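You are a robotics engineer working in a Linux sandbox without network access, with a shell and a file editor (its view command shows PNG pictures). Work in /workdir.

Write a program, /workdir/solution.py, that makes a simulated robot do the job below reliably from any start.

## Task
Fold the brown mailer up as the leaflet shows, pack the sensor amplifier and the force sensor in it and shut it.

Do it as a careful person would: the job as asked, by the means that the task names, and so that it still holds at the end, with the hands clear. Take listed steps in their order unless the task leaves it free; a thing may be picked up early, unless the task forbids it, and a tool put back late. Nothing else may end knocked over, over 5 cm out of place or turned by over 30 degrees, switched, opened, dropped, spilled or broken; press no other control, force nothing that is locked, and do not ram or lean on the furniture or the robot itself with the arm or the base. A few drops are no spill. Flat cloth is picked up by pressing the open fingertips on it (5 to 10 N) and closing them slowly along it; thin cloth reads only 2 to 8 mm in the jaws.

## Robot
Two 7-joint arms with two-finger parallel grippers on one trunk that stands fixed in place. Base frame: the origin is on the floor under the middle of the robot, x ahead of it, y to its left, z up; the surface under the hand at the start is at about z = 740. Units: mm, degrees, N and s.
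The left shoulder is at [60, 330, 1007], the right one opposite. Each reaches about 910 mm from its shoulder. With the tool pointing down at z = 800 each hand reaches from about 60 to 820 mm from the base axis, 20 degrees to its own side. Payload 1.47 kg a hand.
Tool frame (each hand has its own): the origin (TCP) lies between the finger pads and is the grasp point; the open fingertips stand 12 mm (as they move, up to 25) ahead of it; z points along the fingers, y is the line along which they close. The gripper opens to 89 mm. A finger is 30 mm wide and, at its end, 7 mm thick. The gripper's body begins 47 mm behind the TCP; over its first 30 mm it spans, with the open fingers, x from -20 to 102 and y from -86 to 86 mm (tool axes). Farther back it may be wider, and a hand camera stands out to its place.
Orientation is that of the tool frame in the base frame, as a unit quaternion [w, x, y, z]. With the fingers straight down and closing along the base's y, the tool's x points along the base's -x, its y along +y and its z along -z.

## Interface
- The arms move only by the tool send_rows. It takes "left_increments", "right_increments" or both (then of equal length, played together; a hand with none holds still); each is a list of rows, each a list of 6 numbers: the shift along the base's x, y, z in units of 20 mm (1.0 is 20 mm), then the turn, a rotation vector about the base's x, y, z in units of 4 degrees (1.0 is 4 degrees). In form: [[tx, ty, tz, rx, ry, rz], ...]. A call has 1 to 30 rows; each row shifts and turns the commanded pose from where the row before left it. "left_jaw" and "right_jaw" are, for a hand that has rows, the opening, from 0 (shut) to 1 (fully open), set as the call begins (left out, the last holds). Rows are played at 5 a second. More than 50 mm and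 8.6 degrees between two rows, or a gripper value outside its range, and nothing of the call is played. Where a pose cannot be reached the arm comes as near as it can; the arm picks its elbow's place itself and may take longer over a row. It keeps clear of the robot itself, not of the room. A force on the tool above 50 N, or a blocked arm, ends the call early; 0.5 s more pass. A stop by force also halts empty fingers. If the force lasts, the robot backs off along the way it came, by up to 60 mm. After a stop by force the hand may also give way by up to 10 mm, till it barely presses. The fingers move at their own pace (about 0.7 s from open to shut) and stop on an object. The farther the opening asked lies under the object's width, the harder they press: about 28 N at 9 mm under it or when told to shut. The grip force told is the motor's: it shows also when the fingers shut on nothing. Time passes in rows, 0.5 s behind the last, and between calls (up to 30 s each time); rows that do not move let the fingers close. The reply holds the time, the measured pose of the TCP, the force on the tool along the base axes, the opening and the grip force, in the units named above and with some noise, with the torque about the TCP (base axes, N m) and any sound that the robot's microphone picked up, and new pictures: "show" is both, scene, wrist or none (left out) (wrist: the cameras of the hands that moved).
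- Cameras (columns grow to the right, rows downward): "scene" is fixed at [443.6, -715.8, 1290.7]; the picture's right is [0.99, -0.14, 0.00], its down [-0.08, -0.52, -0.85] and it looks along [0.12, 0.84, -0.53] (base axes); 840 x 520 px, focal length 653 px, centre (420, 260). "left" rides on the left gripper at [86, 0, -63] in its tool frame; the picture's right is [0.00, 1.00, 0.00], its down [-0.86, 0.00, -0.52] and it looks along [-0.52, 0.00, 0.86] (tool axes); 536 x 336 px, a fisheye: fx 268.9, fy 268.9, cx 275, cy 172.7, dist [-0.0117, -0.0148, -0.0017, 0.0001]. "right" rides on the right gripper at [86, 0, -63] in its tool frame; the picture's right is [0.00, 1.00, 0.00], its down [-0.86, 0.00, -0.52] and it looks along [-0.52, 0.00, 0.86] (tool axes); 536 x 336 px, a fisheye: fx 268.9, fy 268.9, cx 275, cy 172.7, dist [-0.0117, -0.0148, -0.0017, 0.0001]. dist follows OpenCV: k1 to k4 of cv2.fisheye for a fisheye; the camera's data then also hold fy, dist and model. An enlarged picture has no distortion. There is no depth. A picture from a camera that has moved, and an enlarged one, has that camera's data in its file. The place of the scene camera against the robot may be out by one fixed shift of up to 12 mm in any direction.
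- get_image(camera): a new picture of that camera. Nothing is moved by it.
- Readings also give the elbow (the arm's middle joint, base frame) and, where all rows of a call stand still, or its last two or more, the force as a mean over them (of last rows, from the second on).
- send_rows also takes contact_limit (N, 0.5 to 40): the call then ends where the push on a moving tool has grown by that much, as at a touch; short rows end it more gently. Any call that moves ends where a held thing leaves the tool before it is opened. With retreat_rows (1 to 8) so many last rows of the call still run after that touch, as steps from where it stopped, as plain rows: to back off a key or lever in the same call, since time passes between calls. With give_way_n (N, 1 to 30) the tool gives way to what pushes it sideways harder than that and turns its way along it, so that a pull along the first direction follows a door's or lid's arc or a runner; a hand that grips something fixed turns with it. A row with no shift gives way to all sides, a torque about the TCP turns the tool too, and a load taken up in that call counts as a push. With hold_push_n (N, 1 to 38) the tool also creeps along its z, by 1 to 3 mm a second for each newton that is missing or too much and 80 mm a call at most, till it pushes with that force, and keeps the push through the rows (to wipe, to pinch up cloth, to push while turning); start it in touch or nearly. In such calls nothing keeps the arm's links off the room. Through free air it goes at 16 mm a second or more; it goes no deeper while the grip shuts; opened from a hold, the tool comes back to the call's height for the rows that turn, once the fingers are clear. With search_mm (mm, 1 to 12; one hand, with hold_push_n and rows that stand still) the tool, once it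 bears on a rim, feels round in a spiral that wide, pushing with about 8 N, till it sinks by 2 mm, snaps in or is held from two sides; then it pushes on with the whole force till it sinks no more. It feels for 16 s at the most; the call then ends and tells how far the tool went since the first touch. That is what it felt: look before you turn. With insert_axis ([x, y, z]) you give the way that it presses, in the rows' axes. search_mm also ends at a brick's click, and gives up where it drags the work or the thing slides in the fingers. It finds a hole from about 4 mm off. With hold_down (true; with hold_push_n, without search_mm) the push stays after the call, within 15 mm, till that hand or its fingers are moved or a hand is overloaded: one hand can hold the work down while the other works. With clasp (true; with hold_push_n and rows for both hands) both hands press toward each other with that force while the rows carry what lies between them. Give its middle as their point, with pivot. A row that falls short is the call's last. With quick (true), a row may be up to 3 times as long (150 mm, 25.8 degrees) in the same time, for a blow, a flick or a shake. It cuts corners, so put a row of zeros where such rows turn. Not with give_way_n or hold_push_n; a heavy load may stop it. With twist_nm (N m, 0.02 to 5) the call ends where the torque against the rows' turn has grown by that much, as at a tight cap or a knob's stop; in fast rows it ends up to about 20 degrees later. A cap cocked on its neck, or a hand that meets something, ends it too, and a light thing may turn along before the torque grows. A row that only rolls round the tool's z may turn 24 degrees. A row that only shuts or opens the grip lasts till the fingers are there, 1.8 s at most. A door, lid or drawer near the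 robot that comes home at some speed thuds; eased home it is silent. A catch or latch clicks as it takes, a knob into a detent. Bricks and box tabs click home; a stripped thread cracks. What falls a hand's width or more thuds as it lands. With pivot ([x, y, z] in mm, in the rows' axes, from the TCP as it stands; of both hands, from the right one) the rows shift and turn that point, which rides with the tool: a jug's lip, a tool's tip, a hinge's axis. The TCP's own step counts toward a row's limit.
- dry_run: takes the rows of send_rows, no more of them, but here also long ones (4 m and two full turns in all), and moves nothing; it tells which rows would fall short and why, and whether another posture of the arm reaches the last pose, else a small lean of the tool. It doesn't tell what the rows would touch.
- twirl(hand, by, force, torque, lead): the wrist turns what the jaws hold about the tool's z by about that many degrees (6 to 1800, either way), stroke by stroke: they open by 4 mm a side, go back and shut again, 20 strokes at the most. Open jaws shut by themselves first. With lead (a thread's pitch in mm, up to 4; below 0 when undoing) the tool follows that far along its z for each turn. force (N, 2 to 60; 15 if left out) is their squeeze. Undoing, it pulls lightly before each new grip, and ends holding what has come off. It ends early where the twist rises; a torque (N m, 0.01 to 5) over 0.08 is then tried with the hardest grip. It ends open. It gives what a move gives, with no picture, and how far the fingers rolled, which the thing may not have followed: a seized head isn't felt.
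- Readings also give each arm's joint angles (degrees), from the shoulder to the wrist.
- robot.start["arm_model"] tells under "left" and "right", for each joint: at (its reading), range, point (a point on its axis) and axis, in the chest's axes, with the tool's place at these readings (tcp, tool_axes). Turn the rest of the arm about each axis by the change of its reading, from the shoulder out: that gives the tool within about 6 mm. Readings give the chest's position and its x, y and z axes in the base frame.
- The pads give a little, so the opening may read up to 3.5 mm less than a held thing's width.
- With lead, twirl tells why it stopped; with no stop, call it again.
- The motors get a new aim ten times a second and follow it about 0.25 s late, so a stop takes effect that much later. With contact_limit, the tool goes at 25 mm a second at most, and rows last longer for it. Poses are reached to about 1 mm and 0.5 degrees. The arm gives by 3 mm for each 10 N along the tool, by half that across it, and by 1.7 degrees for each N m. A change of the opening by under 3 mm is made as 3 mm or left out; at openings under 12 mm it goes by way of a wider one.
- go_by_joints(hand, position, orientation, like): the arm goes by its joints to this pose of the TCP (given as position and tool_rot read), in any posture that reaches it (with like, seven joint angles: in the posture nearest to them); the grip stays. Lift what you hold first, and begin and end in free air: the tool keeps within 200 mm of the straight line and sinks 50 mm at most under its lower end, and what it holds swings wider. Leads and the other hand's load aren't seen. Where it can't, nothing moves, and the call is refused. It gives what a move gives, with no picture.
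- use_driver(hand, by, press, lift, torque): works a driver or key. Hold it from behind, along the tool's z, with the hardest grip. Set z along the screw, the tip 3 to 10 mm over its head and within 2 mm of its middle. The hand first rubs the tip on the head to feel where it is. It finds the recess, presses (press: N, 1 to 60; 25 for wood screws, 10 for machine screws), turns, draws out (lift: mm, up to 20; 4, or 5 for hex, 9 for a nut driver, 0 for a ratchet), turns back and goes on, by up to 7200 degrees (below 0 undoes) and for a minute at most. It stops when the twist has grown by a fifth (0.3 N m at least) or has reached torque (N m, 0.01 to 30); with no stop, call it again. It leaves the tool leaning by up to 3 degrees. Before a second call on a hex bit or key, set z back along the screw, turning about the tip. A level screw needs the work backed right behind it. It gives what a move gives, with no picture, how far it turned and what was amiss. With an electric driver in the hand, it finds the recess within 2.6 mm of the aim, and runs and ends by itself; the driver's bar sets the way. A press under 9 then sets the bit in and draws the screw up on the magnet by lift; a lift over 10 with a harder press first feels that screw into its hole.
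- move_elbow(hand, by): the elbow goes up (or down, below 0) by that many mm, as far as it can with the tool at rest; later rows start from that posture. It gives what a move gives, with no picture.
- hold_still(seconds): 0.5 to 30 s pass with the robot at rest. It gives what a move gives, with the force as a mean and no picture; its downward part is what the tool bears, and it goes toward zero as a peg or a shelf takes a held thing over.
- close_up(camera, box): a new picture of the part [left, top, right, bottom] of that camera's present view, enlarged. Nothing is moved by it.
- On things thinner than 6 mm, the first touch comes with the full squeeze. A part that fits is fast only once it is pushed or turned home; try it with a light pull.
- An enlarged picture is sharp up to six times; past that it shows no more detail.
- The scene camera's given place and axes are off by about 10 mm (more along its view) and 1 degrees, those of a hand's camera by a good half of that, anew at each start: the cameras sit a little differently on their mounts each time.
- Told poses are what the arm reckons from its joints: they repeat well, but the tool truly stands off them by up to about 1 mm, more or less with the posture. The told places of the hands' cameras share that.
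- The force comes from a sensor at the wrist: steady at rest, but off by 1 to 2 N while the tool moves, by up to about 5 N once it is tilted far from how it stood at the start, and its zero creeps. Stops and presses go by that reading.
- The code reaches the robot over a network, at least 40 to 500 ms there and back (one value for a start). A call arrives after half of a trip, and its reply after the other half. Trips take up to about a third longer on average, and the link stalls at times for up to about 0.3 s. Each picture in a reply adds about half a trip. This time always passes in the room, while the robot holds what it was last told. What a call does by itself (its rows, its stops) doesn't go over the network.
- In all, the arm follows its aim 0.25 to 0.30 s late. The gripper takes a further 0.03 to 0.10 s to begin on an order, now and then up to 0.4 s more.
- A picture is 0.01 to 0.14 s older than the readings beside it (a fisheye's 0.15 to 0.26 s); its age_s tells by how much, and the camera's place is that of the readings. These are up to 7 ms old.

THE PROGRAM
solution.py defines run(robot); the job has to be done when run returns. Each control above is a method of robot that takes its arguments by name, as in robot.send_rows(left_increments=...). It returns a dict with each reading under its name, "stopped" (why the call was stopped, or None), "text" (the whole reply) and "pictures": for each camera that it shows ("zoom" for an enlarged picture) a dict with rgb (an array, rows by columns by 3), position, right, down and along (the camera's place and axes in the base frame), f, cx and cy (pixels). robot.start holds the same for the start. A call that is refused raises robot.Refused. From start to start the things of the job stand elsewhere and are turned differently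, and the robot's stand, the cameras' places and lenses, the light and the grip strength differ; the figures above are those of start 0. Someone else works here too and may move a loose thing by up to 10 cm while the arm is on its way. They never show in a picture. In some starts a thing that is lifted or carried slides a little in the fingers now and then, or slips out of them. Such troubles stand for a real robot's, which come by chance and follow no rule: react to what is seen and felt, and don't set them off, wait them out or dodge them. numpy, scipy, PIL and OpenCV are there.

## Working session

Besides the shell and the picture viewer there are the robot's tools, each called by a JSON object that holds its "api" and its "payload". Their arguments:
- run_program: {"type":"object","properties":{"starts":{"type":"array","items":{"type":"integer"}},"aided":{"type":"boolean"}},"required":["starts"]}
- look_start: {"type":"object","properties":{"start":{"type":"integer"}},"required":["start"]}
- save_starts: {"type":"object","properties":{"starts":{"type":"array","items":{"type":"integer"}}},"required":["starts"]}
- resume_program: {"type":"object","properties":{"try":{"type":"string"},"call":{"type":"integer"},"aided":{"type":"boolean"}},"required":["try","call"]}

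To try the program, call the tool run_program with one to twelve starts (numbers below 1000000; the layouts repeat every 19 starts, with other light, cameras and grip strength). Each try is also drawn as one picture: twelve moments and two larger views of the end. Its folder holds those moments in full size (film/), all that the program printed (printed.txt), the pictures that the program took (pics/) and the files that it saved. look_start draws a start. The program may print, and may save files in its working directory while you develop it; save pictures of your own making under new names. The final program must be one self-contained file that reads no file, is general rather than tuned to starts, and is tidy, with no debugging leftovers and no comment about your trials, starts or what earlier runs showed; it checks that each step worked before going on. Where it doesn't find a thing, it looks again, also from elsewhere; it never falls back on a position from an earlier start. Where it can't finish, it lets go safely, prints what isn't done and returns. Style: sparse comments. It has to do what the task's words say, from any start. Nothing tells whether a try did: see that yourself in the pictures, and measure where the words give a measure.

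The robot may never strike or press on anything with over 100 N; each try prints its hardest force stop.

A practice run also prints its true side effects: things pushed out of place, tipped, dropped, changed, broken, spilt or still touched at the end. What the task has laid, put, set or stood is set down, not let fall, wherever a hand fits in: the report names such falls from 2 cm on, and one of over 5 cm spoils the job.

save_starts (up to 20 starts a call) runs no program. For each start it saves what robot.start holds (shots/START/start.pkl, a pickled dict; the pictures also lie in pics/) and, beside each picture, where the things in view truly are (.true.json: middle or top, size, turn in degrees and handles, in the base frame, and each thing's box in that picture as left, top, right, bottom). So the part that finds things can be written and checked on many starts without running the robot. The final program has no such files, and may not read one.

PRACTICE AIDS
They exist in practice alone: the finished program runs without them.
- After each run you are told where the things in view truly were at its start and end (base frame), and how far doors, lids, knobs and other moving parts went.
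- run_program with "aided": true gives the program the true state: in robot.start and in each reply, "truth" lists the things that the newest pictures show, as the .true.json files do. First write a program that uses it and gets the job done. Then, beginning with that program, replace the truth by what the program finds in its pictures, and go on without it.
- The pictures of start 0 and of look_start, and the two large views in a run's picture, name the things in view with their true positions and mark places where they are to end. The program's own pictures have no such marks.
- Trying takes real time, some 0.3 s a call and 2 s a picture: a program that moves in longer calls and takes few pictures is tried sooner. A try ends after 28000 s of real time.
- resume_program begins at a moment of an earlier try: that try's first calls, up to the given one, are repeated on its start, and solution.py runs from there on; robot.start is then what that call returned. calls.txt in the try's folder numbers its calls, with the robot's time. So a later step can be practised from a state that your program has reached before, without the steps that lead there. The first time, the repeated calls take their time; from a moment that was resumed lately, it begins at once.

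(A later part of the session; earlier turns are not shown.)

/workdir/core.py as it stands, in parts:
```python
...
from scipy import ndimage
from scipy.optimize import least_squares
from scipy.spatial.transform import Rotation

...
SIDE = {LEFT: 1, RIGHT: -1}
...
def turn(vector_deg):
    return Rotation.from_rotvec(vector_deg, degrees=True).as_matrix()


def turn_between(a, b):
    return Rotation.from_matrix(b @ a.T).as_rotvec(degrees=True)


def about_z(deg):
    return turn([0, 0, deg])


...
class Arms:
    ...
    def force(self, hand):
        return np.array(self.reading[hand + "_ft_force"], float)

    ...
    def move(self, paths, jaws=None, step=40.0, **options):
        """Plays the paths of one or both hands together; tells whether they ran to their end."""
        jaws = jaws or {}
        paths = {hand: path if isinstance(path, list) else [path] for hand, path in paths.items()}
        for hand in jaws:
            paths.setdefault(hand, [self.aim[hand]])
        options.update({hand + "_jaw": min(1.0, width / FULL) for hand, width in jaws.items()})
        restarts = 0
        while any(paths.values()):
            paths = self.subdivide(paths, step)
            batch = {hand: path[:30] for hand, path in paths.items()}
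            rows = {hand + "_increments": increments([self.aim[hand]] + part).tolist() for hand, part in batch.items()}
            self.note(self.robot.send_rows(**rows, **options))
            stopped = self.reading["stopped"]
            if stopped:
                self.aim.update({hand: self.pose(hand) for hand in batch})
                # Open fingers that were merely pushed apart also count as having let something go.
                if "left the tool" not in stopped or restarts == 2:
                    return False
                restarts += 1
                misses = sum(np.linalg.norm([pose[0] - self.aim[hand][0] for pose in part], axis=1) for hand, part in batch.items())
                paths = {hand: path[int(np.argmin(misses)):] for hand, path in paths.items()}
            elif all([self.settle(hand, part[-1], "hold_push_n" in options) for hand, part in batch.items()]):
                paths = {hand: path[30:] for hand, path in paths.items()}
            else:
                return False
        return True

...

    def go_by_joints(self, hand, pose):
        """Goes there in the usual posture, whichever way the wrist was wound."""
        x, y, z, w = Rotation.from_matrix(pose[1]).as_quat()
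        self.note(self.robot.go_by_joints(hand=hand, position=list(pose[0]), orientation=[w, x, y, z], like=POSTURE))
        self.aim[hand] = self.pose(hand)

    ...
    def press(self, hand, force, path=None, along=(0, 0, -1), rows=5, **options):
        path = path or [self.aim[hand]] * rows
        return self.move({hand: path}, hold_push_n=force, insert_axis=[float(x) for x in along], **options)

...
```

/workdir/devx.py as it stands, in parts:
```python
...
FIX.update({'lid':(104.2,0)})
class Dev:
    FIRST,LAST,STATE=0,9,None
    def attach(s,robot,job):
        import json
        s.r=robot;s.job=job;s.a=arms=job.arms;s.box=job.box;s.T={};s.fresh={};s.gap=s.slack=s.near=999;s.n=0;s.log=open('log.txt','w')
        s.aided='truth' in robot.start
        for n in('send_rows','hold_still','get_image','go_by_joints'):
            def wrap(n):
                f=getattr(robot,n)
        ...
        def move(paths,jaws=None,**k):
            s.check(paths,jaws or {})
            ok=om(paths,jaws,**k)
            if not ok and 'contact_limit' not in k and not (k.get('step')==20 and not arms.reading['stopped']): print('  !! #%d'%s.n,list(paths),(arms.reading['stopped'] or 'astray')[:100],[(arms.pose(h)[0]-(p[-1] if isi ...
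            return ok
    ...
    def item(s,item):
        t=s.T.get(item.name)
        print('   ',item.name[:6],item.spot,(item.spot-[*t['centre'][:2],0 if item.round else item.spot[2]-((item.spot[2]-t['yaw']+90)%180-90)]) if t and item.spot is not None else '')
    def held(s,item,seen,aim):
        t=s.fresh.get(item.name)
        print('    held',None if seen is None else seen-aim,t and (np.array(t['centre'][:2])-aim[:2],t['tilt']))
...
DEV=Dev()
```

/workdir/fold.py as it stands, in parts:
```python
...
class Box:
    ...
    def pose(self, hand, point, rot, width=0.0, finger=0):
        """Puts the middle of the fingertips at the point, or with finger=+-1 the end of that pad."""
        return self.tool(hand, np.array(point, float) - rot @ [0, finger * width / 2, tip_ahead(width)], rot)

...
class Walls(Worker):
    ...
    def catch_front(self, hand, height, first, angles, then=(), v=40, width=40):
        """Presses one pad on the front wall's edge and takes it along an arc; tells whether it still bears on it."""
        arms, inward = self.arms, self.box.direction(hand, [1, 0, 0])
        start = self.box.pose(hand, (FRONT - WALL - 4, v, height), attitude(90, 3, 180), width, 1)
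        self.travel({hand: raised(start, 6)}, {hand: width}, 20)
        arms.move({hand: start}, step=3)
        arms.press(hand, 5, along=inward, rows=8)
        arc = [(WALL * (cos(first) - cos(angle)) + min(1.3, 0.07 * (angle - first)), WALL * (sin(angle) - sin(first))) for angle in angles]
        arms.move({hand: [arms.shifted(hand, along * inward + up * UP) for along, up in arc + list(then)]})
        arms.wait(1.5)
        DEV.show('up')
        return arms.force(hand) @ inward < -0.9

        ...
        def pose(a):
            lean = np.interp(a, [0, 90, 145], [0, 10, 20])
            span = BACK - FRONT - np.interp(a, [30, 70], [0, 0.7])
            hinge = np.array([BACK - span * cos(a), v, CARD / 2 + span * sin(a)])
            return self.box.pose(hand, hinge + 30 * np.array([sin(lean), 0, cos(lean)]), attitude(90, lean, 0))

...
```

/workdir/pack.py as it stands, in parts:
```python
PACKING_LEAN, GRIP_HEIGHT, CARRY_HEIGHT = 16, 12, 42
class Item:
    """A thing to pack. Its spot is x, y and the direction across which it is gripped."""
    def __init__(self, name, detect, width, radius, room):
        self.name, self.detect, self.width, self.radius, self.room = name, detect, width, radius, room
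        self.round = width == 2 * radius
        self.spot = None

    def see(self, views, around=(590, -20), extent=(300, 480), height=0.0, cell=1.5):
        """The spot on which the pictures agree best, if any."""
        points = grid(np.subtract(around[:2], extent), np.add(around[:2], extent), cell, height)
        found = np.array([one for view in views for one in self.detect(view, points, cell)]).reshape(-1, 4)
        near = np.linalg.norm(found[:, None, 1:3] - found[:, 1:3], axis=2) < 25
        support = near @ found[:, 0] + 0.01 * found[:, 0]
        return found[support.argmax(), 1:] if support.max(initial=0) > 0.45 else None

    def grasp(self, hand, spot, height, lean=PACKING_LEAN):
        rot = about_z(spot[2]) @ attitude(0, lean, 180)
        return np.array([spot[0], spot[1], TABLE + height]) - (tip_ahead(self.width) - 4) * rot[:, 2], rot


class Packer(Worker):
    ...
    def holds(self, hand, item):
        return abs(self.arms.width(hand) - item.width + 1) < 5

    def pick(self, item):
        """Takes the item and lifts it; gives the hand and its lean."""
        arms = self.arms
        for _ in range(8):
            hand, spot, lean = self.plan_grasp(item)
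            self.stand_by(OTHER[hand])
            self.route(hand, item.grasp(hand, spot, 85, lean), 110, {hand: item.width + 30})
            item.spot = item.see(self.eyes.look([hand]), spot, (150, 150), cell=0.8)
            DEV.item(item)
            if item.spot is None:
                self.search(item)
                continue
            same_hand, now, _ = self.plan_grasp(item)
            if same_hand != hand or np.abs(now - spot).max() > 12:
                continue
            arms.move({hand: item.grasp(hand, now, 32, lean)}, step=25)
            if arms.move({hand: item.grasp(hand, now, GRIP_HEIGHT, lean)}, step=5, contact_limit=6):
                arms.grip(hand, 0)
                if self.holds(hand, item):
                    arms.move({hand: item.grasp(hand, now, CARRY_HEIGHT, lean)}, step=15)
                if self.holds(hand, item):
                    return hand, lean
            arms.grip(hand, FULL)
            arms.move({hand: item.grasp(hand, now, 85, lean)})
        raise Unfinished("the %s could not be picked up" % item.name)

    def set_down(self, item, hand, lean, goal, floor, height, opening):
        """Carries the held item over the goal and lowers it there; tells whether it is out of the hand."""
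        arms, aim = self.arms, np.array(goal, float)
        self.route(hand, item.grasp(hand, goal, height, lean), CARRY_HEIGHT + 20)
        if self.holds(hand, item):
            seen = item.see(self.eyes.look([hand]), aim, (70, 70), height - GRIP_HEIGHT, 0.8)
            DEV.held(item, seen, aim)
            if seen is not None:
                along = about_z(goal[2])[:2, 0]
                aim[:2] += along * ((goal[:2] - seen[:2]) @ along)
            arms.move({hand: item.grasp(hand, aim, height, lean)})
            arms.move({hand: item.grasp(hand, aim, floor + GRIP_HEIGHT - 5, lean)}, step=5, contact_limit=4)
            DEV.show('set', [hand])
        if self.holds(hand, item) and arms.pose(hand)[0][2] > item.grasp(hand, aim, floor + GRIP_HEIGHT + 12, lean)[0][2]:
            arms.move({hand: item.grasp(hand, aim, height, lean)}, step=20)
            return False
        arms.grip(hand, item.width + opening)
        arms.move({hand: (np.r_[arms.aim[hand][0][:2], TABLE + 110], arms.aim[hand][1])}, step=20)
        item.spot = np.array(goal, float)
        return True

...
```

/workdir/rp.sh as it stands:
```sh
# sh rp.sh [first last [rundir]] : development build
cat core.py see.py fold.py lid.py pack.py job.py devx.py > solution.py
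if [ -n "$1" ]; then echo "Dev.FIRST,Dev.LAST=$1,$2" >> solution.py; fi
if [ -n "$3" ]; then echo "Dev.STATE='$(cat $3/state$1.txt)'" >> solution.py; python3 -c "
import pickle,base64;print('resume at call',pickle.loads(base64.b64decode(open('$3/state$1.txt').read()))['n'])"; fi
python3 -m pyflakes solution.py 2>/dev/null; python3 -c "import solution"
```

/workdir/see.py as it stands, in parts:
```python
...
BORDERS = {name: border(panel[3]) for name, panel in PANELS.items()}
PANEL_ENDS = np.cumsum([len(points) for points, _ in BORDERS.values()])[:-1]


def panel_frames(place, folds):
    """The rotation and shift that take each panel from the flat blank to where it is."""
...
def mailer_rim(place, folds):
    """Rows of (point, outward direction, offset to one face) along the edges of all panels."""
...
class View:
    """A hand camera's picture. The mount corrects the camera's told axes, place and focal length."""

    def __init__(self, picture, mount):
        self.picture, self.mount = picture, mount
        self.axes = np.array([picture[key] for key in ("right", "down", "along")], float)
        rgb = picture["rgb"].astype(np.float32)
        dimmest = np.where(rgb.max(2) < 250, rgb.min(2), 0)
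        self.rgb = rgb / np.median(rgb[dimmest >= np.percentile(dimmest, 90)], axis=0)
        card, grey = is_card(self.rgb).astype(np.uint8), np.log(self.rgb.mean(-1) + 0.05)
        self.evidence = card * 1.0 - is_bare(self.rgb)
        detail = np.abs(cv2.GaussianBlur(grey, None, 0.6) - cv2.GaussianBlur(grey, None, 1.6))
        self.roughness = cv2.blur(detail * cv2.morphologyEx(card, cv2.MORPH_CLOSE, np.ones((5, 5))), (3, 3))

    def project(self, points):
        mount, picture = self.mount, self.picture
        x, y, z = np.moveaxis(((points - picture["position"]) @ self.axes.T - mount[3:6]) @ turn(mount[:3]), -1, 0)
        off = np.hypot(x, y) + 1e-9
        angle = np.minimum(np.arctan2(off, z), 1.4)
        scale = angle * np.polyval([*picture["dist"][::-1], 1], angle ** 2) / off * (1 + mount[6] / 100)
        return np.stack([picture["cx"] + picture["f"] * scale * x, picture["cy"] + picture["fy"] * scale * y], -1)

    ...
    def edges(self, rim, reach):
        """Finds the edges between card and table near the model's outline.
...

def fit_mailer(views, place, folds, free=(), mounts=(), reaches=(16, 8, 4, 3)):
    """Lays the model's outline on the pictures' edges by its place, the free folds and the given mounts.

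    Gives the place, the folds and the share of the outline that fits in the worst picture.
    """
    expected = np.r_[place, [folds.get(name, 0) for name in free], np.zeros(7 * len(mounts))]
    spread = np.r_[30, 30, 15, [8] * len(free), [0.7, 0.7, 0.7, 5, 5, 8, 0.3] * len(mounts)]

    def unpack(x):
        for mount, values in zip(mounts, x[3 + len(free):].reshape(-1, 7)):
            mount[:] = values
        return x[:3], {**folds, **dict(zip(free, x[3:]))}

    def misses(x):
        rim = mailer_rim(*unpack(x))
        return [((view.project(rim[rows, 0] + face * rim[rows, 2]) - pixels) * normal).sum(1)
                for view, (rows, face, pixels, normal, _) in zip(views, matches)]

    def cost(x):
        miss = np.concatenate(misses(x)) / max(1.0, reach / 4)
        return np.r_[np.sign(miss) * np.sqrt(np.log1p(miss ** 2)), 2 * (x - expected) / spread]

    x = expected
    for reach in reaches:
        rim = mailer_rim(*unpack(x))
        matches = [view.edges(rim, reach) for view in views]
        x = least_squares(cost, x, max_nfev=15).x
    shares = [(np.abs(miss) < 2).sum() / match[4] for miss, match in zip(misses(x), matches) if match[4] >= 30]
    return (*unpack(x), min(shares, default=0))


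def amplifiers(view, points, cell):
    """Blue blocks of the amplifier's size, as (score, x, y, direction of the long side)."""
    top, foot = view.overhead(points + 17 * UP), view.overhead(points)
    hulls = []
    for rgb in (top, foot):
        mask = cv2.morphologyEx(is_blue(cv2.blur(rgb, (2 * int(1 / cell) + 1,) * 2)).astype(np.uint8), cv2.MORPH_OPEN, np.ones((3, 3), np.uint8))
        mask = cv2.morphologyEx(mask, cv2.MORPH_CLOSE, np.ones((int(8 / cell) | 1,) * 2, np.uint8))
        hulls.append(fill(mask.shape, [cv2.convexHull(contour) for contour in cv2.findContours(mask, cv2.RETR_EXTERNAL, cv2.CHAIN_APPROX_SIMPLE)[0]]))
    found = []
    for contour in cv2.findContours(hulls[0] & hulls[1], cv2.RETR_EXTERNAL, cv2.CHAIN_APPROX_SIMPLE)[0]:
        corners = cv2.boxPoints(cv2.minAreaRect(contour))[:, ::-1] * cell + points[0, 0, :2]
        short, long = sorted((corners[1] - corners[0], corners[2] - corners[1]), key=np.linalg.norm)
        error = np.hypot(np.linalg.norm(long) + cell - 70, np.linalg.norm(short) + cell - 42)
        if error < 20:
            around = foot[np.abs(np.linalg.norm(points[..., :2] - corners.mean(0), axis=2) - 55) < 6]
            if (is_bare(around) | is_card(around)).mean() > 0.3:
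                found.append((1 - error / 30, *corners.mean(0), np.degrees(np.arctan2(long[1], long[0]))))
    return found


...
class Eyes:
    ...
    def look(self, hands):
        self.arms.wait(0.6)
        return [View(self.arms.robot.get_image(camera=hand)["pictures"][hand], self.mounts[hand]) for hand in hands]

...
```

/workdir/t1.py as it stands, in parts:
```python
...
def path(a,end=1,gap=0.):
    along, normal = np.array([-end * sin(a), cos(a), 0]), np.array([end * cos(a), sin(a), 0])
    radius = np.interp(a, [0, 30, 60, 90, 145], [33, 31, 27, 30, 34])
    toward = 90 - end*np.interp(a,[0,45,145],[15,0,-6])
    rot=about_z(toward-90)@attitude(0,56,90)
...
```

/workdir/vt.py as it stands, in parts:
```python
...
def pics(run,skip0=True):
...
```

View /workdir/v/a.png

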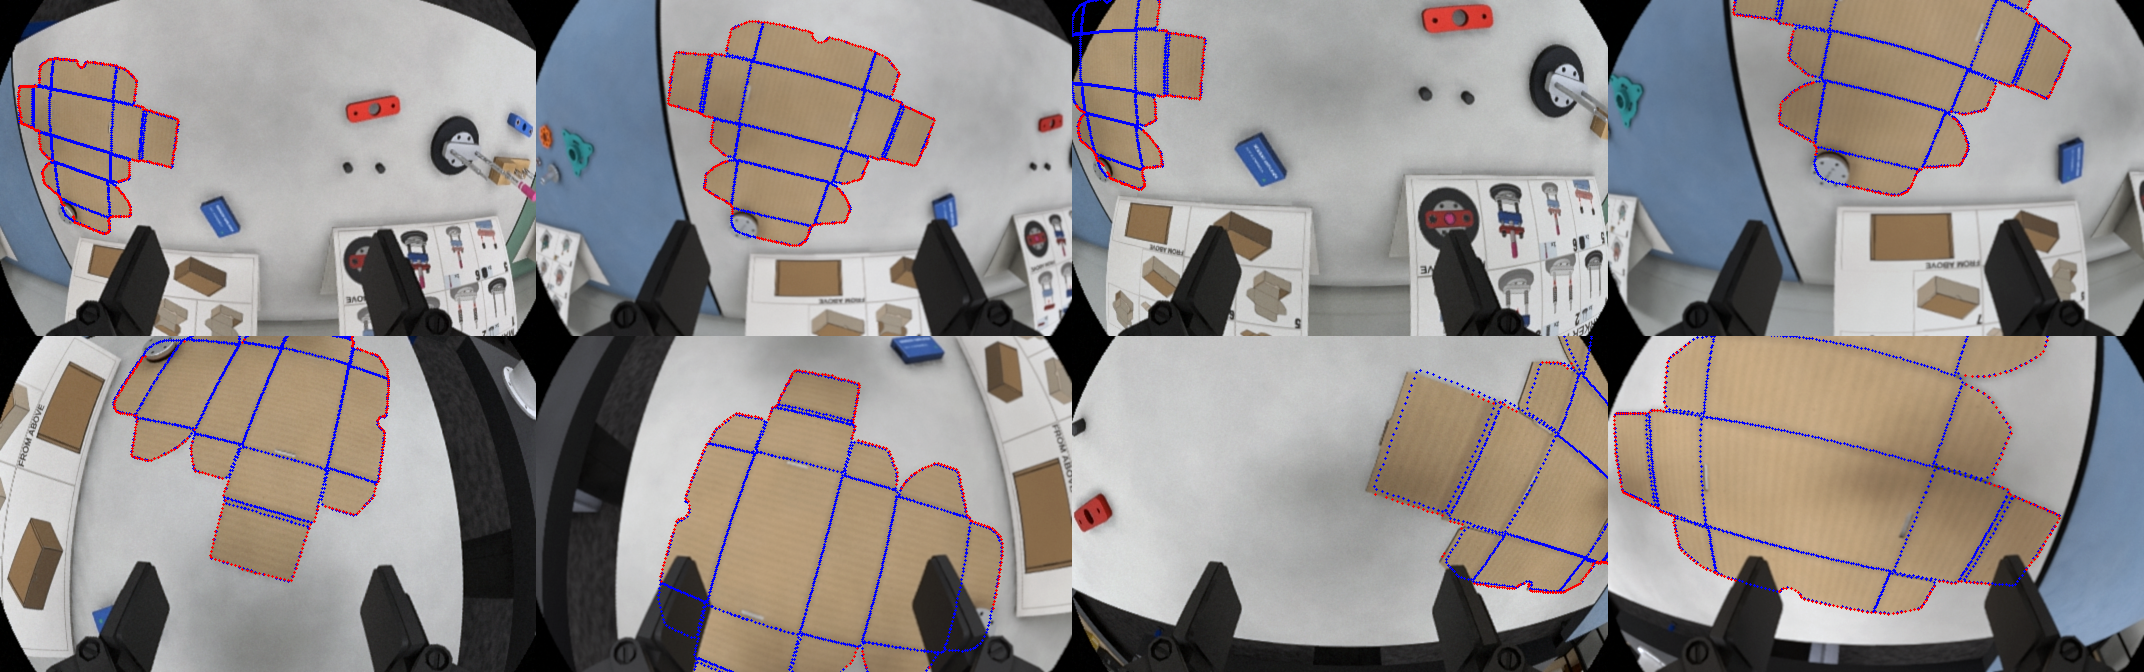

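```bash
cd /workdir && python3 - <<'E'
s=open('see.py').read()
a=s.index('def fit_mailer(');b=s.index('def amplifiers(')
s=s[:a]+'''def fit_mailer(views, place, folds, free=(), mounts=(), reaches=(16, 8, 4, 3)):
    """Lays the model's outline on the pictures' edges by its place, the free folds and the given mounts.

    Gives the place, the folds and the share of the outline that fits in the worst picture.
    """
    model = np.r_[place, [folds.get(name, 0) for name in free]]
    corrections = [*mounts, *(view.pose_error for view in views)]
    for correction in corrections:
        correction[:] = 0
    expected = np.concatenate([model, *corrections])
    spread = np.r_[30, 30, 15, [8] * len(free), MOUNT_SPREAD * len(mounts), POSE_SPREAD * len(views)]

    def unpack(values):
        return values[:3], {**folds, **dict(zip(free, values[3:]))}

    def misses(change=0, nudge=0):
        rim = mailer_rim(*unpack(model + change))
        return np.concatenate([((view.project(rim[rows, 0] + face * rim[rows, 2], nudge) - pixels) * normal).sum(1)
                               for view, (rows, face, pixels, normal, _) in zip(views, matches)])

    for reach in reaches:
        matches = [view.edges(mailer_rim(*unpack(model)), reach) for view in views]
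        counts = [len(match[0]) for match in matches]
        for _ in range(4):
            miss = misses()
            by_model = np.transpose([misses(change=step) - miss for step in 0.1 * np.eye(len(model))]) / 0.1
            by_camera = np.transpose([misses(nudge=step) - miss for step in 0.1 * np.eye(7)]) / 0.1
            slopes = np.hstack([by_model] + [by_camera * np.repeat([one is view.mount or one is view.pose_error for view in views], counts)[:, None]
                                             for one in corrections])
            weighted = slopes.T / (max(1.0, reach / 3) ** 2 + miss ** 2)
            pull = weighted @ miss + (np.concatenate([model, *corrections]) - expected) / spread ** 2
            steps = np.linalg.solve(weighted @ slopes + np.diag(spread ** -2.0), pull)
            model -= steps[:len(model)]
            for correction, step in zip(corrections, steps[len(model):].reshape(-1, 7)):
                correction -= step
    fitting = np.split(np.abs(misses()) < 2, np.cumsum(counts)[:-1])
    return (*unpack(model), min((fits.sum() / match[4] for fits, match in zip(fitting, matches) if match[4] >= 30), default=0))


'''+s[b:]
s=s.replace('''    """A hand camera's picture. The mount corrects the camera's told axes, place and focal length."""''','''    """A hand camera's picture.

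    Its told axes, place and focal length are corrected by the camera's mount and by this one pose's error.
    """''')
s=s.replace("self.picture, self.mount = picture, mount","self.picture, self.mount, self.pose_error = picture, mount, np.zeros(7)")
s=s.replace('''    def project(self, points):
        mount, picture = self.mount, self.picture''','''    def project(self, points, nudge=0):
        mount, picture = self.mount + self.pose_error + nudge, self.picture''')
s=s.replace('''PANEL_ENDS = np.cumsum([len(points) for points, _ in BORDERS.values()])[:-1]
''','''PANEL_ENDS = np.cumsum([len(points) for points, _ in BORDERS.values()])[:-1]
MOUNT_SPREAD = [0.7, 0.7, 0.7, 5, 5, 8, 0.3]
POSE_SPREAD = [0.1, 0.1, 0.1, 0.6, 0.6, 0.6, 0.01]
''')
open('see.py','w').write(s)
s=open('core.py').read().replace("from scipy.optimize import least_squares\n","");open('core.py','w').write(s)
E
cat > t9.py <<'E'
from vt import *
exec(open('fold.py').read()+open('pack.py').read())
import sys,re
I={'s':Item("a", amplifiers, 42, 41, 55),'f':Item("f", force_sensors, 50, 25, 30)}
# run, hover picture index, item, truth, height, then held
C={'045_start9':[(8,'s',(718,46),0),(9,'s',(716,75),30),(42,'f',(687,-135),2),(44,'f',(696,-193),32)],
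'045_start13':[(8,'f',(700,-214),0),(9,'f',(687,-265),30),(34,'s',(538,203),0),(35,'s',(442,320),30)],
'045_start17':[(8,'f',(666,-116),0),(9,'f',(689,-165),30),(34,'s',(739,337),0),(35,'s',(471,335),30)],
'045_start18':[(8,'s',(522,115),0),(9,'s',(424,384),30),(26,'f',(650,-327),0),(27,'f',(667,-319),30)]}
for run,cs in C.items():
    run='runs/'+run
    L=[json.loads(l) for l in open(run+'/log.txt')]
    P=pics(run)
    M={h:np.zeros(7) for h in SIDE};V=[View(p,M[p['hand']]) for p in P[:8]]
    t=np.array(L[0]['true']);t0=time.time();pl,_,q=fit_mailer(V,t+[3,-3,2],{},mounts=list(M.values()))
    print(run,pl-t,'%.2f'%q,*M.values(),'%.1fs'%(time.time()-t0))
    print('   own',np.sqrt(np.mean([v.pose_error**2 for v in V],0)))
    print('  ',*[(lambda s:None if s is None else s[:2]-c)(I[k].see([View(P[i],M[P[i]['hand']])],c,(70,70),h,.8)) for i,k,c,h in cs])
E
python3 t9.py
```

```text
runs/045_start9 [ 1.07 -0.33  0.4 ] 0.94 [ 0.22  0.35 -0.95  3.87  0.41  2.45 -0.24] [-0.12  0.42 -0.36 -0.91  3.65  8.58 -0.06] 0.5s
   own [0.03 0.1  0.05 0.62 0.47 0.42 0.  ]
   [-2.43 -0.47] [-6.   0.4] [ 2.  -1.2] [-2.  -0.4]
runs/045_start13 [ 0.92 -0.71 -0.4 ] 0.99 [-0.53 -0.23  0.51  4.9  -0.79  1.11  0.06] [-0.37 -0.18  0.1  -0.86  0.41 -3.94 -0.05] 0.5s
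   own [0.03 0.1  0.06 0.71 0.32 0.47 0.  ]
   [-0.4 -1.2] [ 1.2 -0.4] [ 1.08 -0.73] [0.  0.4]
runs/045_start17 [ 1.26 -0.35  0.18] 1.00 [-0.   -0.51 -0.08  0.35 -1.05  0.01 -0.18] [-0.14 -0.27 -0.27 -5.06  3.05 -3.62  0.1 ] 0.5s
   own [0.07 0.1  0.06 0.85 0.15 0.39 0.  ]
   [ 1.2 -2. ] [-1.2 -1.2] [0.91 0.7 ] [-1.2  1.6]
runs/045_start18 [ 0.17 -0.11 -0.5 ] 1.00 [-0.13 -0.59  0.41 -2.52  2.86  5.58 -0.18] [-0.38  0.15 -0.03 -5.66  5.41 10.45 -0.07] 0.5s
   own [0.04 0.08 0.04 0.48 0.29 0.41 0.  ]
   [1.44 0.14] [0.8 0. ] [-1.2 -0.4] [-1.2 -1.2]
```

```bash
cd /workdir && python3 - <<'E'
s=open('core.py').read()
a=s.index('            stopped = self.reading["stopped"]');b=s.index('    def go_by_joints(')
s=s[:a]+'''            stopped, pushing = self.reading["stopped"], "hold_push_n" in options
            if stopped:
                self.aim.update({hand: self.pose(hand) for hand in batch})
                # Open fingers that were merely pushed apart also count as having let something go.
                if "left the tool" not in stopped or restarts == 2:
                    return False
                restarts += 1
                misses = sum(np.linalg.norm([pose[0] - self.aim[hand][0] for pose in part], axis=1) for hand, part in batch.items())
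                paths = {hand: path[int(np.argmin(misses)):] for hand, path in paths.items()}
            elif all([self.settle(hand, part[-1], pushing) for hand, part in batch.items()]):
                paths = {hand: path[30:] for hand, path in paths.items()}
            elif restarts == 2:
                return False
            else:
                restarts += 1
                paths = {hand: path[len(batch[hand]) - 1:] for hand, path in paths.items()}
        return True

    def settle(self, hand, goal, pushing):
        """Works out the commanded pose after a call; tells whether the hand got to its goal."""
        position, rot = self.pose(hand)
        miss, twist = position - goal[0], turn_between(goal[1], rot)
        if pushing:
            self.aim[hand] = position - self.force(hand) * [0.15, 0.15, 0.3], goal[1]
        elif hand + " hand out of reach" in self.reading["text"] or np.linalg.norm(miss) > 12 or np.linalg.norm(twist) > 8:
            self.aim[hand] = position, rot
            return np.linalg.norm(miss) < 2 and np.linalg.norm(twist) < 2
        elif np.linalg.norm(self.force(hand)) < 1.5:
            self.aim[hand] = goal[0] + 0.5 * miss, turn(0.5 * twist) @ goal[1]
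        else:
            self.aim[hand] = goal
        return True

'''+s[b:]
open('core.py','w').write(s)
s=open('fold.py').read()
s=s.replace("arms.press(hand, 5, along=inward, rows=8)","arms.press(hand, 4, along=inward, rows=9)")
open('fold.py','w').write(s)
s=open('pack.py').read()
s=s.replace('''        self.spot = None

    def see''','''        self.spot, self.seat = None, 0.0

    def see''')
s=s.replace('''    def pick(self, item):''','''    def seat(self, hand, item, spot, height):
        """How far the hand's camera sees the held item off the spot, along the width of the fingers."""
        seen = item.see(self.eyes.look([hand]), spot, (70, 70), height - GRIP_HEIGHT, 0.8)
        DEV.held(item, seen, spot)
        return item.seat if seen is None else (seen[:2] - spot[:2]) @ about_z(spot[2])[:2, 0]

    def pick(self, item):''')
s=s.replace('''                if self.holds(hand, item):
                    arms.move({hand: item.grasp(hand, now, CARRY_HEIGHT, lean)}, step=15)''','''                if self.holds(hand, item):
                    item.seat = np.clip(self.seat(hand, item, now, GRIP_HEIGHT), -6, 6)
                    arms.move({hand: item.grasp(hand, now, CARRY_HEIGHT, lean)}, step=15)''')
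a=s.index("            seen = item.see(self.eyes.look([hand]), aim");b=s.index("            arms.move({hand: item.grasp(hand, aim, height, lean)})\n")
s=s[:a]+'''            aim[:2] -= (self.seat(hand, item, goal, height) - item.seat) * about_z(goal[2])[:2, 0]
'''+s[b:]
open('pack.py','w').write(s)
s=open('devx.py').read()
s=s.replace("class Dev:","""import builtins
_dev=open('dev.txt','w') if __name__!='solution' or not __import__('os').path.exists('rp.sh') else None
def print(*a,**k):
    if _dev: builtins.print(*a,file=_dev,flush=True,**k)
    if str(a[0]).startswith(('Stopped','The mailer')) or not _dev: builtins.print(*a,**k)
class Dev:""")
s=s.replace("and not (k.get('step')==20 and not arms.reading['stopped'])","")
open('devx.py','w').write(s)
E
sh rp.sh
```

```text
(no output)
```

{"api": "run_program", "payload": {"starts": [4,14], "aided": true}}

```text
start 4: the program ran to its end; ended at 709 s after 404 calls; force stops 5, the hardest at 77 N; side effects: mailer front is still touched; picture: runs/046_start4/film.png
truly, at the start (base frame, mm): brown mailer middle [490.0, -86.0, 741.0], turned -130.0 degrees; sensor amplifier middle [556.0, 241.0, 748.0], turned 156.0 degrees; brown mailer inside top [493.0, -88.0, 742.0], turned -130.0 degrees; force sensor middle [544.0, -281.0, 751.0], turned 60.0 degrees; brown mailer left front ear middle [496.0, 37.0, 741.0], turned to -0.0 degrees (shut 90.0, open 0.0); brown mailer front wall middle [432.0, -38.0, 741.0], turned to 0.0 degrees (shut 90.0, open 0.0); brown mailer left wall top middle [580.0, 23.0, 741.0], turned to -0.0 degrees (shut 90.0, open 0.0); brown mailer left inner wall middle [599.0, 47.0, 741.0], turned to -0.0 degrees (shut 90.0, open 0.0); brown mailer left outer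 wall middle [560.0, -1.0, 741.0], turned to -0.0 degrees (shut 90.0, open 0.0); brown mailer right wall top middle [400.0, -195.0, 741.0], turned to -0.0 degrees (shut 90.0, open 0.0); brown mailer right inner wall middle [380.0, -218.0, 741.0], turned to -0.0 degrees (shut 90.0, open 0.0); brown mailer right outer wall middle [420.0, -170.0, 741.0], turned to -0.0 degrees (shut 90.0, open 0.0); brown mailer right back ear middle [483.0, -208.0, 741.0], turned to 0.0 degrees (shut 90.0, open 0.0); brown mailer right front ear middle [371.0, -115.0, 741.0], turned to 0.0 degrees (shut 90.0, open 0.0); brown mailer right lid wing middle [545.0, -253.0, 741.0], turned to -0.0 degrees (shut 90.0, open 0.0); red bridge middle [528.0, 380.0, 745.0], turned -75.0 degrees
truly, at the end (base frame, mm): brown mailer middle [475.0, -54.0, 743.0], turned -90.0 degrees; sensor amplifier middle [423.0, 320.0, 748.0], turned -180.0 degrees; brown mailer inside top [479.0, -54.0, 744.0], turned -90.0 degrees; force sensor middle [639.0, -265.0, 749.0], turned 66.0 degrees; brown mailer left front ear middle [446.0, 27.0, 773.0], turned to 81.7 degrees (shut 90.0, open 0.0); brown mailer front wall middle [426.0, -54.0, 773.0], turned to 83.7 degrees (shut 90.0, open 0.0); brown mailer left back ear middle [507.0, 27.0, 773.0], turned to 82.3 degrees (shut 90.0, open 0.0); brown mailer left outer wall middle [475.0, 56.0, 744.0], turned to 0.7 degrees (shut 90.0, open 0.0); brown mailer right lid wing middle [540.0, -149.0, 842.0], turned to 1.2 degrees (shut 90.0, open 0.0); brown mailer back wall middle [526.0, -54.0, 770.0], turned to 80.0 degrees (shut 90.0, open 0.0); brown mailer right inner wall middle [476.0, -145.0, 806.0], turned to 69.7 degrees (shut 90.0, open 0.0); brown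 mailer right wall top middle [475.0, -170.0, 791.0], turned to 31.1 degrees (shut 90.0, open 0.0); brown mailer left wall top middle [475.0, 87.0, 745.0], turned to 0.6 degrees (shut 90.0, open 0.0); brown mailer right front ear middle [445.0, -135.0, 772.0], turned to 83.6 degrees (shut 90.0, open 0.0); brown mailer left lid wing middle [542.0, 39.0, 844.0], turned to 0.0 degrees (shut 90.0, open 0.0); brown mailer lid middle [541.0, -55.0, 842.0], turned to -0.3 degrees (shut 90.0, open 0.0)
truly, parts that move: brown mailer left front ear turns from 90 (shut) to 0 (open) degrees: -0 at the start, -4.4 to 144.4 on the way, 81.7 at the end; brown mailer front wall turns from 90 (shut) to 0 (open) degrees: 0 at the start, -32.2 to 141.5 on the way, 83.7 at the end; brown mailer left wall top turns from 90 (shut) to 0 (open) degrees: -0 at the start, -0 to 2.1 on the way, 0.6 at the end; brown mailer left inner wall turns from 90 (shut) to 0 (open) degrees: -0 at the start, -0 to 0.2 on the way, 0.2 at the end; brown mailer left outer wall turns from 90 (shut) to 0 (open) degrees: -0 at the start, -2.7 to 12.1 on the way, 0.7 at the end; brown mailer right wall top turns from 90 (shut) to 0 (open) degrees: -0 at the start, -0 to 81.2 on the way, 31.1 at the end; brown mailer right inner wall turns from 90 (shut) to 0 (open) degrees: -0 at the start, -0 to 121.7 on the way, 69.7 at the end; brown mailer right outer wall turns from 90 (shut) to 0 (open) degrees: -0 at the start, -3 to 93.9 on the way, 53.5 at the end
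Stopped because the right outer panel would not stay folded. Not done: rolling the side walls over; packing the amplifier and the force sensor; folding the lid's wings and tuck; shutting the lid.

start 14: the program ran to its end; ended at 652 s after 386 calls; force stops 0; side effects: none; picture: runs/046_start14/film.png
truly, at the start (base frame, mm): brown mailer middle [519.0, 22.0, 741.0], turned -115.0 degrees; sensor amplifier middle [659.0, 177.0, 750.0], turned -135.0 degrees; brown mailer inside top [522.0, 20.0, 742.0], turned -115.0 degrees; force sensor middle [761.0, -186.0, 749.0], turned 150.0 degrees; lobed disc middle [593.0, -694.0, 745.0], turned -70.0 degrees; brown mailer left front ear middle [493.0, 141.0, 741.0], turned to -0.0 degrees (shut 90.0, open 0.0); brass cam middle [582.0, -777.0, 751.0], turned -117.0 degrees; brown mailer front wall middle [451.0, 53.0, 741.0], turned to -0.0 degrees (shut 90.0, open 0.0); brown mailer left wall top middle [578.0, 150.0, 741.0], turned to -0.0 degrees (shut 90.0, open 0.0); brown mailer left outer wall middle [565.0, 122.0, 741.0], turned to -0.0 degrees (shut 90.0, open 0.0); drive cover middle [648.0, -579.0, 749.0], turned -115.0 degrees; brown mailer left inner wall middle [591.0, 178.0, 741.0], turned to -0.0 degrees (shut 90.0, open 0.0); output flange middle [683.0, -700.0, 767.0], turned -90.0 degrees; cam bearing middle [653.0, -775.0, 745.0], turned -90.0 degrees; red bridge middle [578.0, 380.0, 745.0], turned -75.0 degrees; drive housing middle [623.0, -900.0, 783.0], turned -90.0 degrees
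truly, at the end (base frame, mm): brown mailer left wall top middle [472.0, 23.0, 799.0], turned to 94.0 degrees (shut 90.0, open 0.0); brown mailer right wall top middle [469.0, -135.0, 799.0], turned to 87.2 degrees (shut 90.0, open 0.0); brown mailer left outer wall middle [472.0, 25.0, 770.0], turned to 89.6 degrees (shut 90.0, open 0.0); brown mailer left lid wing middle [472.0, 17.0, 775.0], turned to 89.0 degrees (shut 90.0, open 0.0); brown mailer left inner wall middle [472.0, 20.0, 770.0], turned to 85.3 degrees (shut 90.0, open 0.0); brown mailer right outer wall middle [469.0, -137.0, 770.0], turned to 89.5 degrees (shut 90.0, open 0.0); brown mailer right lid wing middle [469.0, -129.0, 775.0], turned to 89.0 degrees (shut 90.0, open 0.0); brown mailer right inner wall middle [469.0, -132.0, 771.0], turned to 92.1 degrees (shut 90.0, open 0.0); brown mailer lid middle [470.0, -56.0, 797.0], turned to 91.5 degrees (shut 90.0, open 0.0); brown mailer back wall middle [516.0, -57.0, 770.0], turned to 91.2 degrees (shut 90.0, open 0.0); brown mailer front wall middle [424.0, -55.0, 769.0], turned to 89.2 degrees (shut 90.0, open 0.0); red bridge middle [578.0, 380.0, 745.0], turned -75.0 degrees; end cap middle [673.0, 350.0, 747.0], turned -90.0 degrees; end cap middle [673.0, 405.0, 747.0], turned -90.0 degrees; drive cover middle [648.0, -579.0, 749.0], turned -115.0 degrees
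truly, parts that move: brown mailer left front ear turns from 90 (shut) to 0 (open) degrees: -0 at the start, -4.8 to 139.6 on the way, 89.4 at the end; brown mailer front wall turns from 90 (shut) to 0 (open) degrees: -0 at the start, -35.5 to 142 on the way, 89.2 at the end; brown mailer left wall top turns from 90 (shut) to 0 (open) degrees: -0 at the start, -0 to 103.7 on the way, 94 at the end; brown mailer left outer wall turns from 90 (shut) to 0 (open) degrees: -0 at the start, -2.7 to 90.4 on the way, 89.6 at the end; brown mailer left inner wall turns from 90 (shut) to 0 (open) degrees: -0 at the start, -0 to 106.3 on the way, 85.3 at the end; brown mailer right inner wall turns from 90 (shut) to 0 (open) degrees: -0 at the start, -0 to 107 on the way, 92.1 at the end; brown mailer right wall top turns from 90 (shut) to 0 (open) degrees: -0 at the start, -0 to 87.6 on the way, 87.2 at the end; brown mailer right outer wall turns from 90 (shut) to 0 (open) degrees: -0 at the start, -2.8 to 90.4 on the way, 89.5 at the end
The mailer is folded, packed and shut.
```

```bash
cd /workdir; sed -n '/== 2/,$p' runs/046_start14/dev.txt | cut -c1-200; echo; echo START4; sed -n '/== 3/,$p' runs/046_start4/dev.txt | cut -c1-200
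```

```text
== 2 fold_ears #140 t240 gap 15 slack 26
#143 [468.8 -56.1  -1. ] err [ 2.9 -1.2  0.2] q1.26 back 74/72 lid -2/-0
     front 87
#150 [468.5 -56.2  -1. ] err [ 2.7 -1.7 -0. ] q1.20 back 73/72 lid -1/-0 left back ear 84/84
#157 [468.2 -56.6  -0.9] err [ 2.3 -1.8  0.2] q1.12 back 73/72 lid -1/-0 left front ear 78/79
     Lbe 84
#165 [470.4 -53.4  -1.3] err [ 2.5  0.8 -0.4] q1.16 back 74/72 lid -2/-0
     Lfe 79
#172 [469.4 -53.   -1.1] err [ 1.6  0.9 -0.1] q1.10 back 76/75 lid -1/-0 right back ear 84/83
#179 [469.3 -53.1  -1.2] err [ 1.5  0.8 -0.2] q1.03 back 75/75 lid -1/-0 right front ear 80/81
     Rbe 83
== 3 roll_sides #179 t320 gap 82 slack 154
#185 [469.5 -52.7  -1.2] err [ 1.6  1.2 -0.2] q1.10 back 85/84 lid -2/-0
     Rfe 81 Rwing 2
#188 [469.5 -53.1  -1.3] err [ 1.6  0.8 -0.3] q1.07 back 85/84 lid -2/-0
   shut L [-49.6 35.9 37.4] F[0.6 3.4 1.8] w2.0 R [ 0.5 -77.6 13.4] F[-4.5 -8.2 23.6] w6.5
  gap #207 row 0 7 ['right']
   seat L [-49.8 35. 36.9] F[1.8 1.5 0.3] w2.0 R [ -2.5 -66.5 50.1] F[-3.6 -3.7 12.9] w0.0
  #210 heard: click
   seat L [-49.7 35. 36.9] F[ 2. 1.6 -0.1] w2.0 R [ -2.3 -66.1 49.9] F[-4.6 -3.8 17.1] w0.0
#216 [468.4 -52.8  -1.1] err [ 0.5  0.9 -0.3] q1.04 right outer 87 back 89/88 lid -2/-0
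     Rfe 89 Rinner 92 Rtop 87
#224 [471.3 -57.1  -1. ] err [ 3.2 -3.1 -0. ] q1.13 back 89/88 lid -1/-0
     Rbe 89 Router 90
  #236 row 1 (left hand): the held thing left the tool
   shut L [ 0.7 78.5 14.2] F[-6. 10.5 23.4] w6.5 R [-50.1 -36.3 36.6] F[ 0.3 -4.2 0.1] w2.0
  gap #244 row 1 2 ['left']
  #246 heard: click
   seat L [-2. 66.2 49.1] F[-3.3 5.1 16.4] w0.0 R [-50.1 -35. 36.3] F[ 0.2 -2.2 -3.5] w2.0
#252 [471.6 -57.4  -1.6] err [ 2.8 -2.3 -0.4] q1.01 left outer 83 back 92/89 lid -1/-0
     Lfe 89 Ltop 95 front 89
== 4 pack #254 t425 gap 2 slack 185
    sensor [470.8 320.5   0. ] [0.8 0.5 0. ]
    held [-1.2  2.4  0. ] (array([-0.8,  0.5]), 0)
#267 [471.1 -53.9  -1.8] err [ 3.3  1.2 -0.7] q0.78 lid -3/-0
     back 89
  #268 row 7 (left hand): the held thing left the tool
#275 [473.  -54.8  -1.2] err [ 5.   0.2 -0. ] q0.77 lid -3/-0
     Lbe 89 Linner 84 Louter 90
    sensor [470.8 279.2   0. ] [ 1.8 -0.8 -1. ]
    sensor [469.9 280.4 180. ] [ 0.9  0.4 -1. ]
    held [-1.2  2.4  0. ] (array([0.1, 0.6]), 0)
#293 [471.5 -54.1  -1.9] err [ 3.6  1.  -0.8] q0.83 lid -3/-0
    held None (array([-0.4,  0.7]), 0)
  #298 row 16 (left hand): the force on the tool changed by as much as was asked; the commanded pose now l
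   set L [ 4.2 27.9 9.6] F[-0.7 0.3 0.6] w42.0
#304 [472.2 -51.9  -1.9] err [ 5.2 -0.2  0.1] q0.78 lid -3/-0
    packed? sensor amplifier [ 3.1 26.5  0. ]
    force  [ 759.9 -186.9    0. ] [-1.1 -0.9  0. ]
    held [ -1.2  -1.2 -11.6] (array([ 1.1, -0.1]), 0)
#317 [471.4 -54.4  -2. ] err [ 4.4 -2.8  0. ] q0.89 lid -3/-0
    held [-2.8 -0.4  2. ] (array([1.6, 0. ]), 0)
  #322 row 15 (right hand): the force on the tool changed by as much as was asked; the commanded pose now 
   set R [ 5.3 -28.9 16.3] F[ 0.4 0.2 -1. ] w50.0
#328 [470.  -54.5  -1.9] err [ 3.7  0.5 -0.9] q0.78 lid -3/-0
    packed? force sensor [  6.2 -30.6   0. ]
== 5 fold_flaps #328 t543 gap 999 slack 69
#332 [470.2 -55.7  -1.2] err [ 3.9 -0.7 -0.1] q0.90 back 93 lid -3
#366 [475.8 -58.3  -1.3] err [ 5.1 -1.3 -0.2] q0.81 back 94 lid -5 tuck 73/70 left wing 84/87 right wing 90/88
== 6 shut #366 t613 gap 64 slack 97
   closed R [-36.9 -10.5 56.7] F[ 0.3 -1.2 5.4] w39.3
#377 [472.8 -59.2  -1.1] err [ 3.5 -1.8 -0.1] q0.80 lid 86
     Lwing 89 Rwing 89
   pressed R [-26.9 1.5 55.9] F[-2.1 -3.2 18.1] w0.0
#386 [473.8 -56.9  -1.2] err [ 3.5 -0.9 -0.2] q0.85 lid 87
The mailer is folded, packed and shut.

START4
== 3 roll_sides #305 t551 gap 81 slack 156
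#311 [471.7 -50.6  -1. ] err [0.8 2.3 0. ] q0.93 back 84/83 lid -1/-0
     Rfe 84 Rwing 2
#314 [471.7 -50.6  -1. ] err [ 0.8  2.6 -0.1] q0.95 back 84/83 lid -1/-0
   shut L [-47.7 34.3 36.7] F[0.5 4.5 0.2] w1.9 R [ 0.1 -78. 13.2] F[ -3.8 -10.1 23.9] w6.5
  gap #333 row 0 6 ['right']
   seat L [-49.1 32.5 36.6] F[-2.6 2.7 -2. ] w1.9 R [ -2. -65. 55.4] F[ 0.4 -2.9 13.6] w0.0
   seat L [-49.1 32.4 36.6] F[-2. 2.2 -2.5] w1.9 R [ -1.8 -64.4 55.1] F[-0.3 -2.6 17. ] w0.0
   seat L [-49. 32.5 36.6] F[-2.5 2.8 -3.2] w1.9 R [ -1.8 -62.9 54.7] F[-1. -2.9 22.2] w0.0
   seat L [-49. 32.4 36.5] F[-1.3 2.8 -3.5] w1.9 R [ -1.5 -61.7 54.1] F[-2.4 -3.7 27. ] w0.0
   seat L [-48.9 32.4 36.5] F[-2.2 4. -3.8] w1.9 R [ -1.5 -60.8 53.8] F[-3.3 -4.1 32.4] w0.0
  gap #340 row 0 2 ['right']
  gap #341 row 0 2 ['right']
#345 [473.2 -51.   -0.7] err [2.3 1.7 0.1] q0.82 right outer 41 back 82/79 lid -3/-0
     Rinner 63 Rtop 42
   shut L [-51.8 35.6 36.9] F[-4.8 8.2 2.5] w1.9 R [ 6.1 -78.5 17.4] F[ 3.2 -12.2 24. ] w35.6
  #363 row 2 (right hand): the held thing left the tool
#368 [472.9 -50.7  -0.7] err [1.  2.7 0.2] q0.81 right outer 50 back 83/80 lid -3/-0
     Rtop 46
  #371 row 3 (right hand): the force on the tool passed its limit at 50 N (the readings are from after the
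  !! #371 ['right'] stopped in row 3 (right hand): the force on the tool passed its limit at 50 N (the readings are from [array([  0.7, -28.2,   9. ])]
  #380 row 1 (right hand): the force on the tool passed its limit at 58 N (the readings are from after the
  !! #380 ['right'] stopped in row 1 (right hand): the force on the tool passed its limit at 58 N (the readings are from [array([ 4.4,  6.8, 21.2])]
  #382 row 2 (right hand): the force on the tool passed its limit at 61 N (the readings are from after the
  !! #382 ['right'] stopped in row 2 (right hand): the force on the tool passed its limit at 61 N (the readings are from [array([ 6.1,  9.4, 26.5])]
  #384 row 1 (right hand): the force on the tool passed its limit at 77 N (the readings are from after the
  !! #384 ['right'] stopped in row 1 (right hand): the force on the tool passed its limit at 77 N (the readings are from [array([ 6.3, 15. , 24.4])]
   shut L [-46.3 37.8 37.3] F[-1.5 15.9 4.3] w1.9 R [ 10.5 -73.2 25.8] F[ 0.3 -23.8 24.6] w6.8
  #389 row 2 (right hand): the held thing left the tool
   seat L [-48.7 29.2 38. ] F[-2.2 -2.9 -7.8] w1.9 R [ -2.4 -62. 60.5] F[ 2.6 3.6 14.4] w0.0
   seat L [-48.7 29.2 37.8] F[-1.8 -2.6 -8.5] w1.9 R [ -2.6 -61.1 60.1] F[ 2.2 3.6 17.2] w0.0
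   seat L [-48.6 29.1 37.5] F[-1.8 -2.7 -9.3] w1.9 R [ -2.3 -59.8 59.2] F[ 0.9 4.5 21.4] w0.0
   seat L [-48.6 29. 37.1] F[ -1.5 -2.6 -10.2] w1.9 R [ -2.3 -58.2 58.2] F[ 1.4 5.3 24.9] w0.0
   seat L [-48.6 29.2 36.9] F[ -1.5 -2.9 -10.9] w1.9 R [ -2.3 -56.5 57.1] F[ 0.4 6.8 28.6] w0.0
  gap #400 row 0 2 ['right']
#404 [474.6 -52.7  -0.5] err [-0.4  1.2 -0.5] q0.80 right outer 53 back 80/80 lid -2/-0
     Rinner 70 Rtop 31 front 84
Stopped because the right outer panel would not stay folded. Not done: rolling the side walls over; packing the amplifier and the force sensor; folding the lid's wings and tuck; shutting the lid.
```

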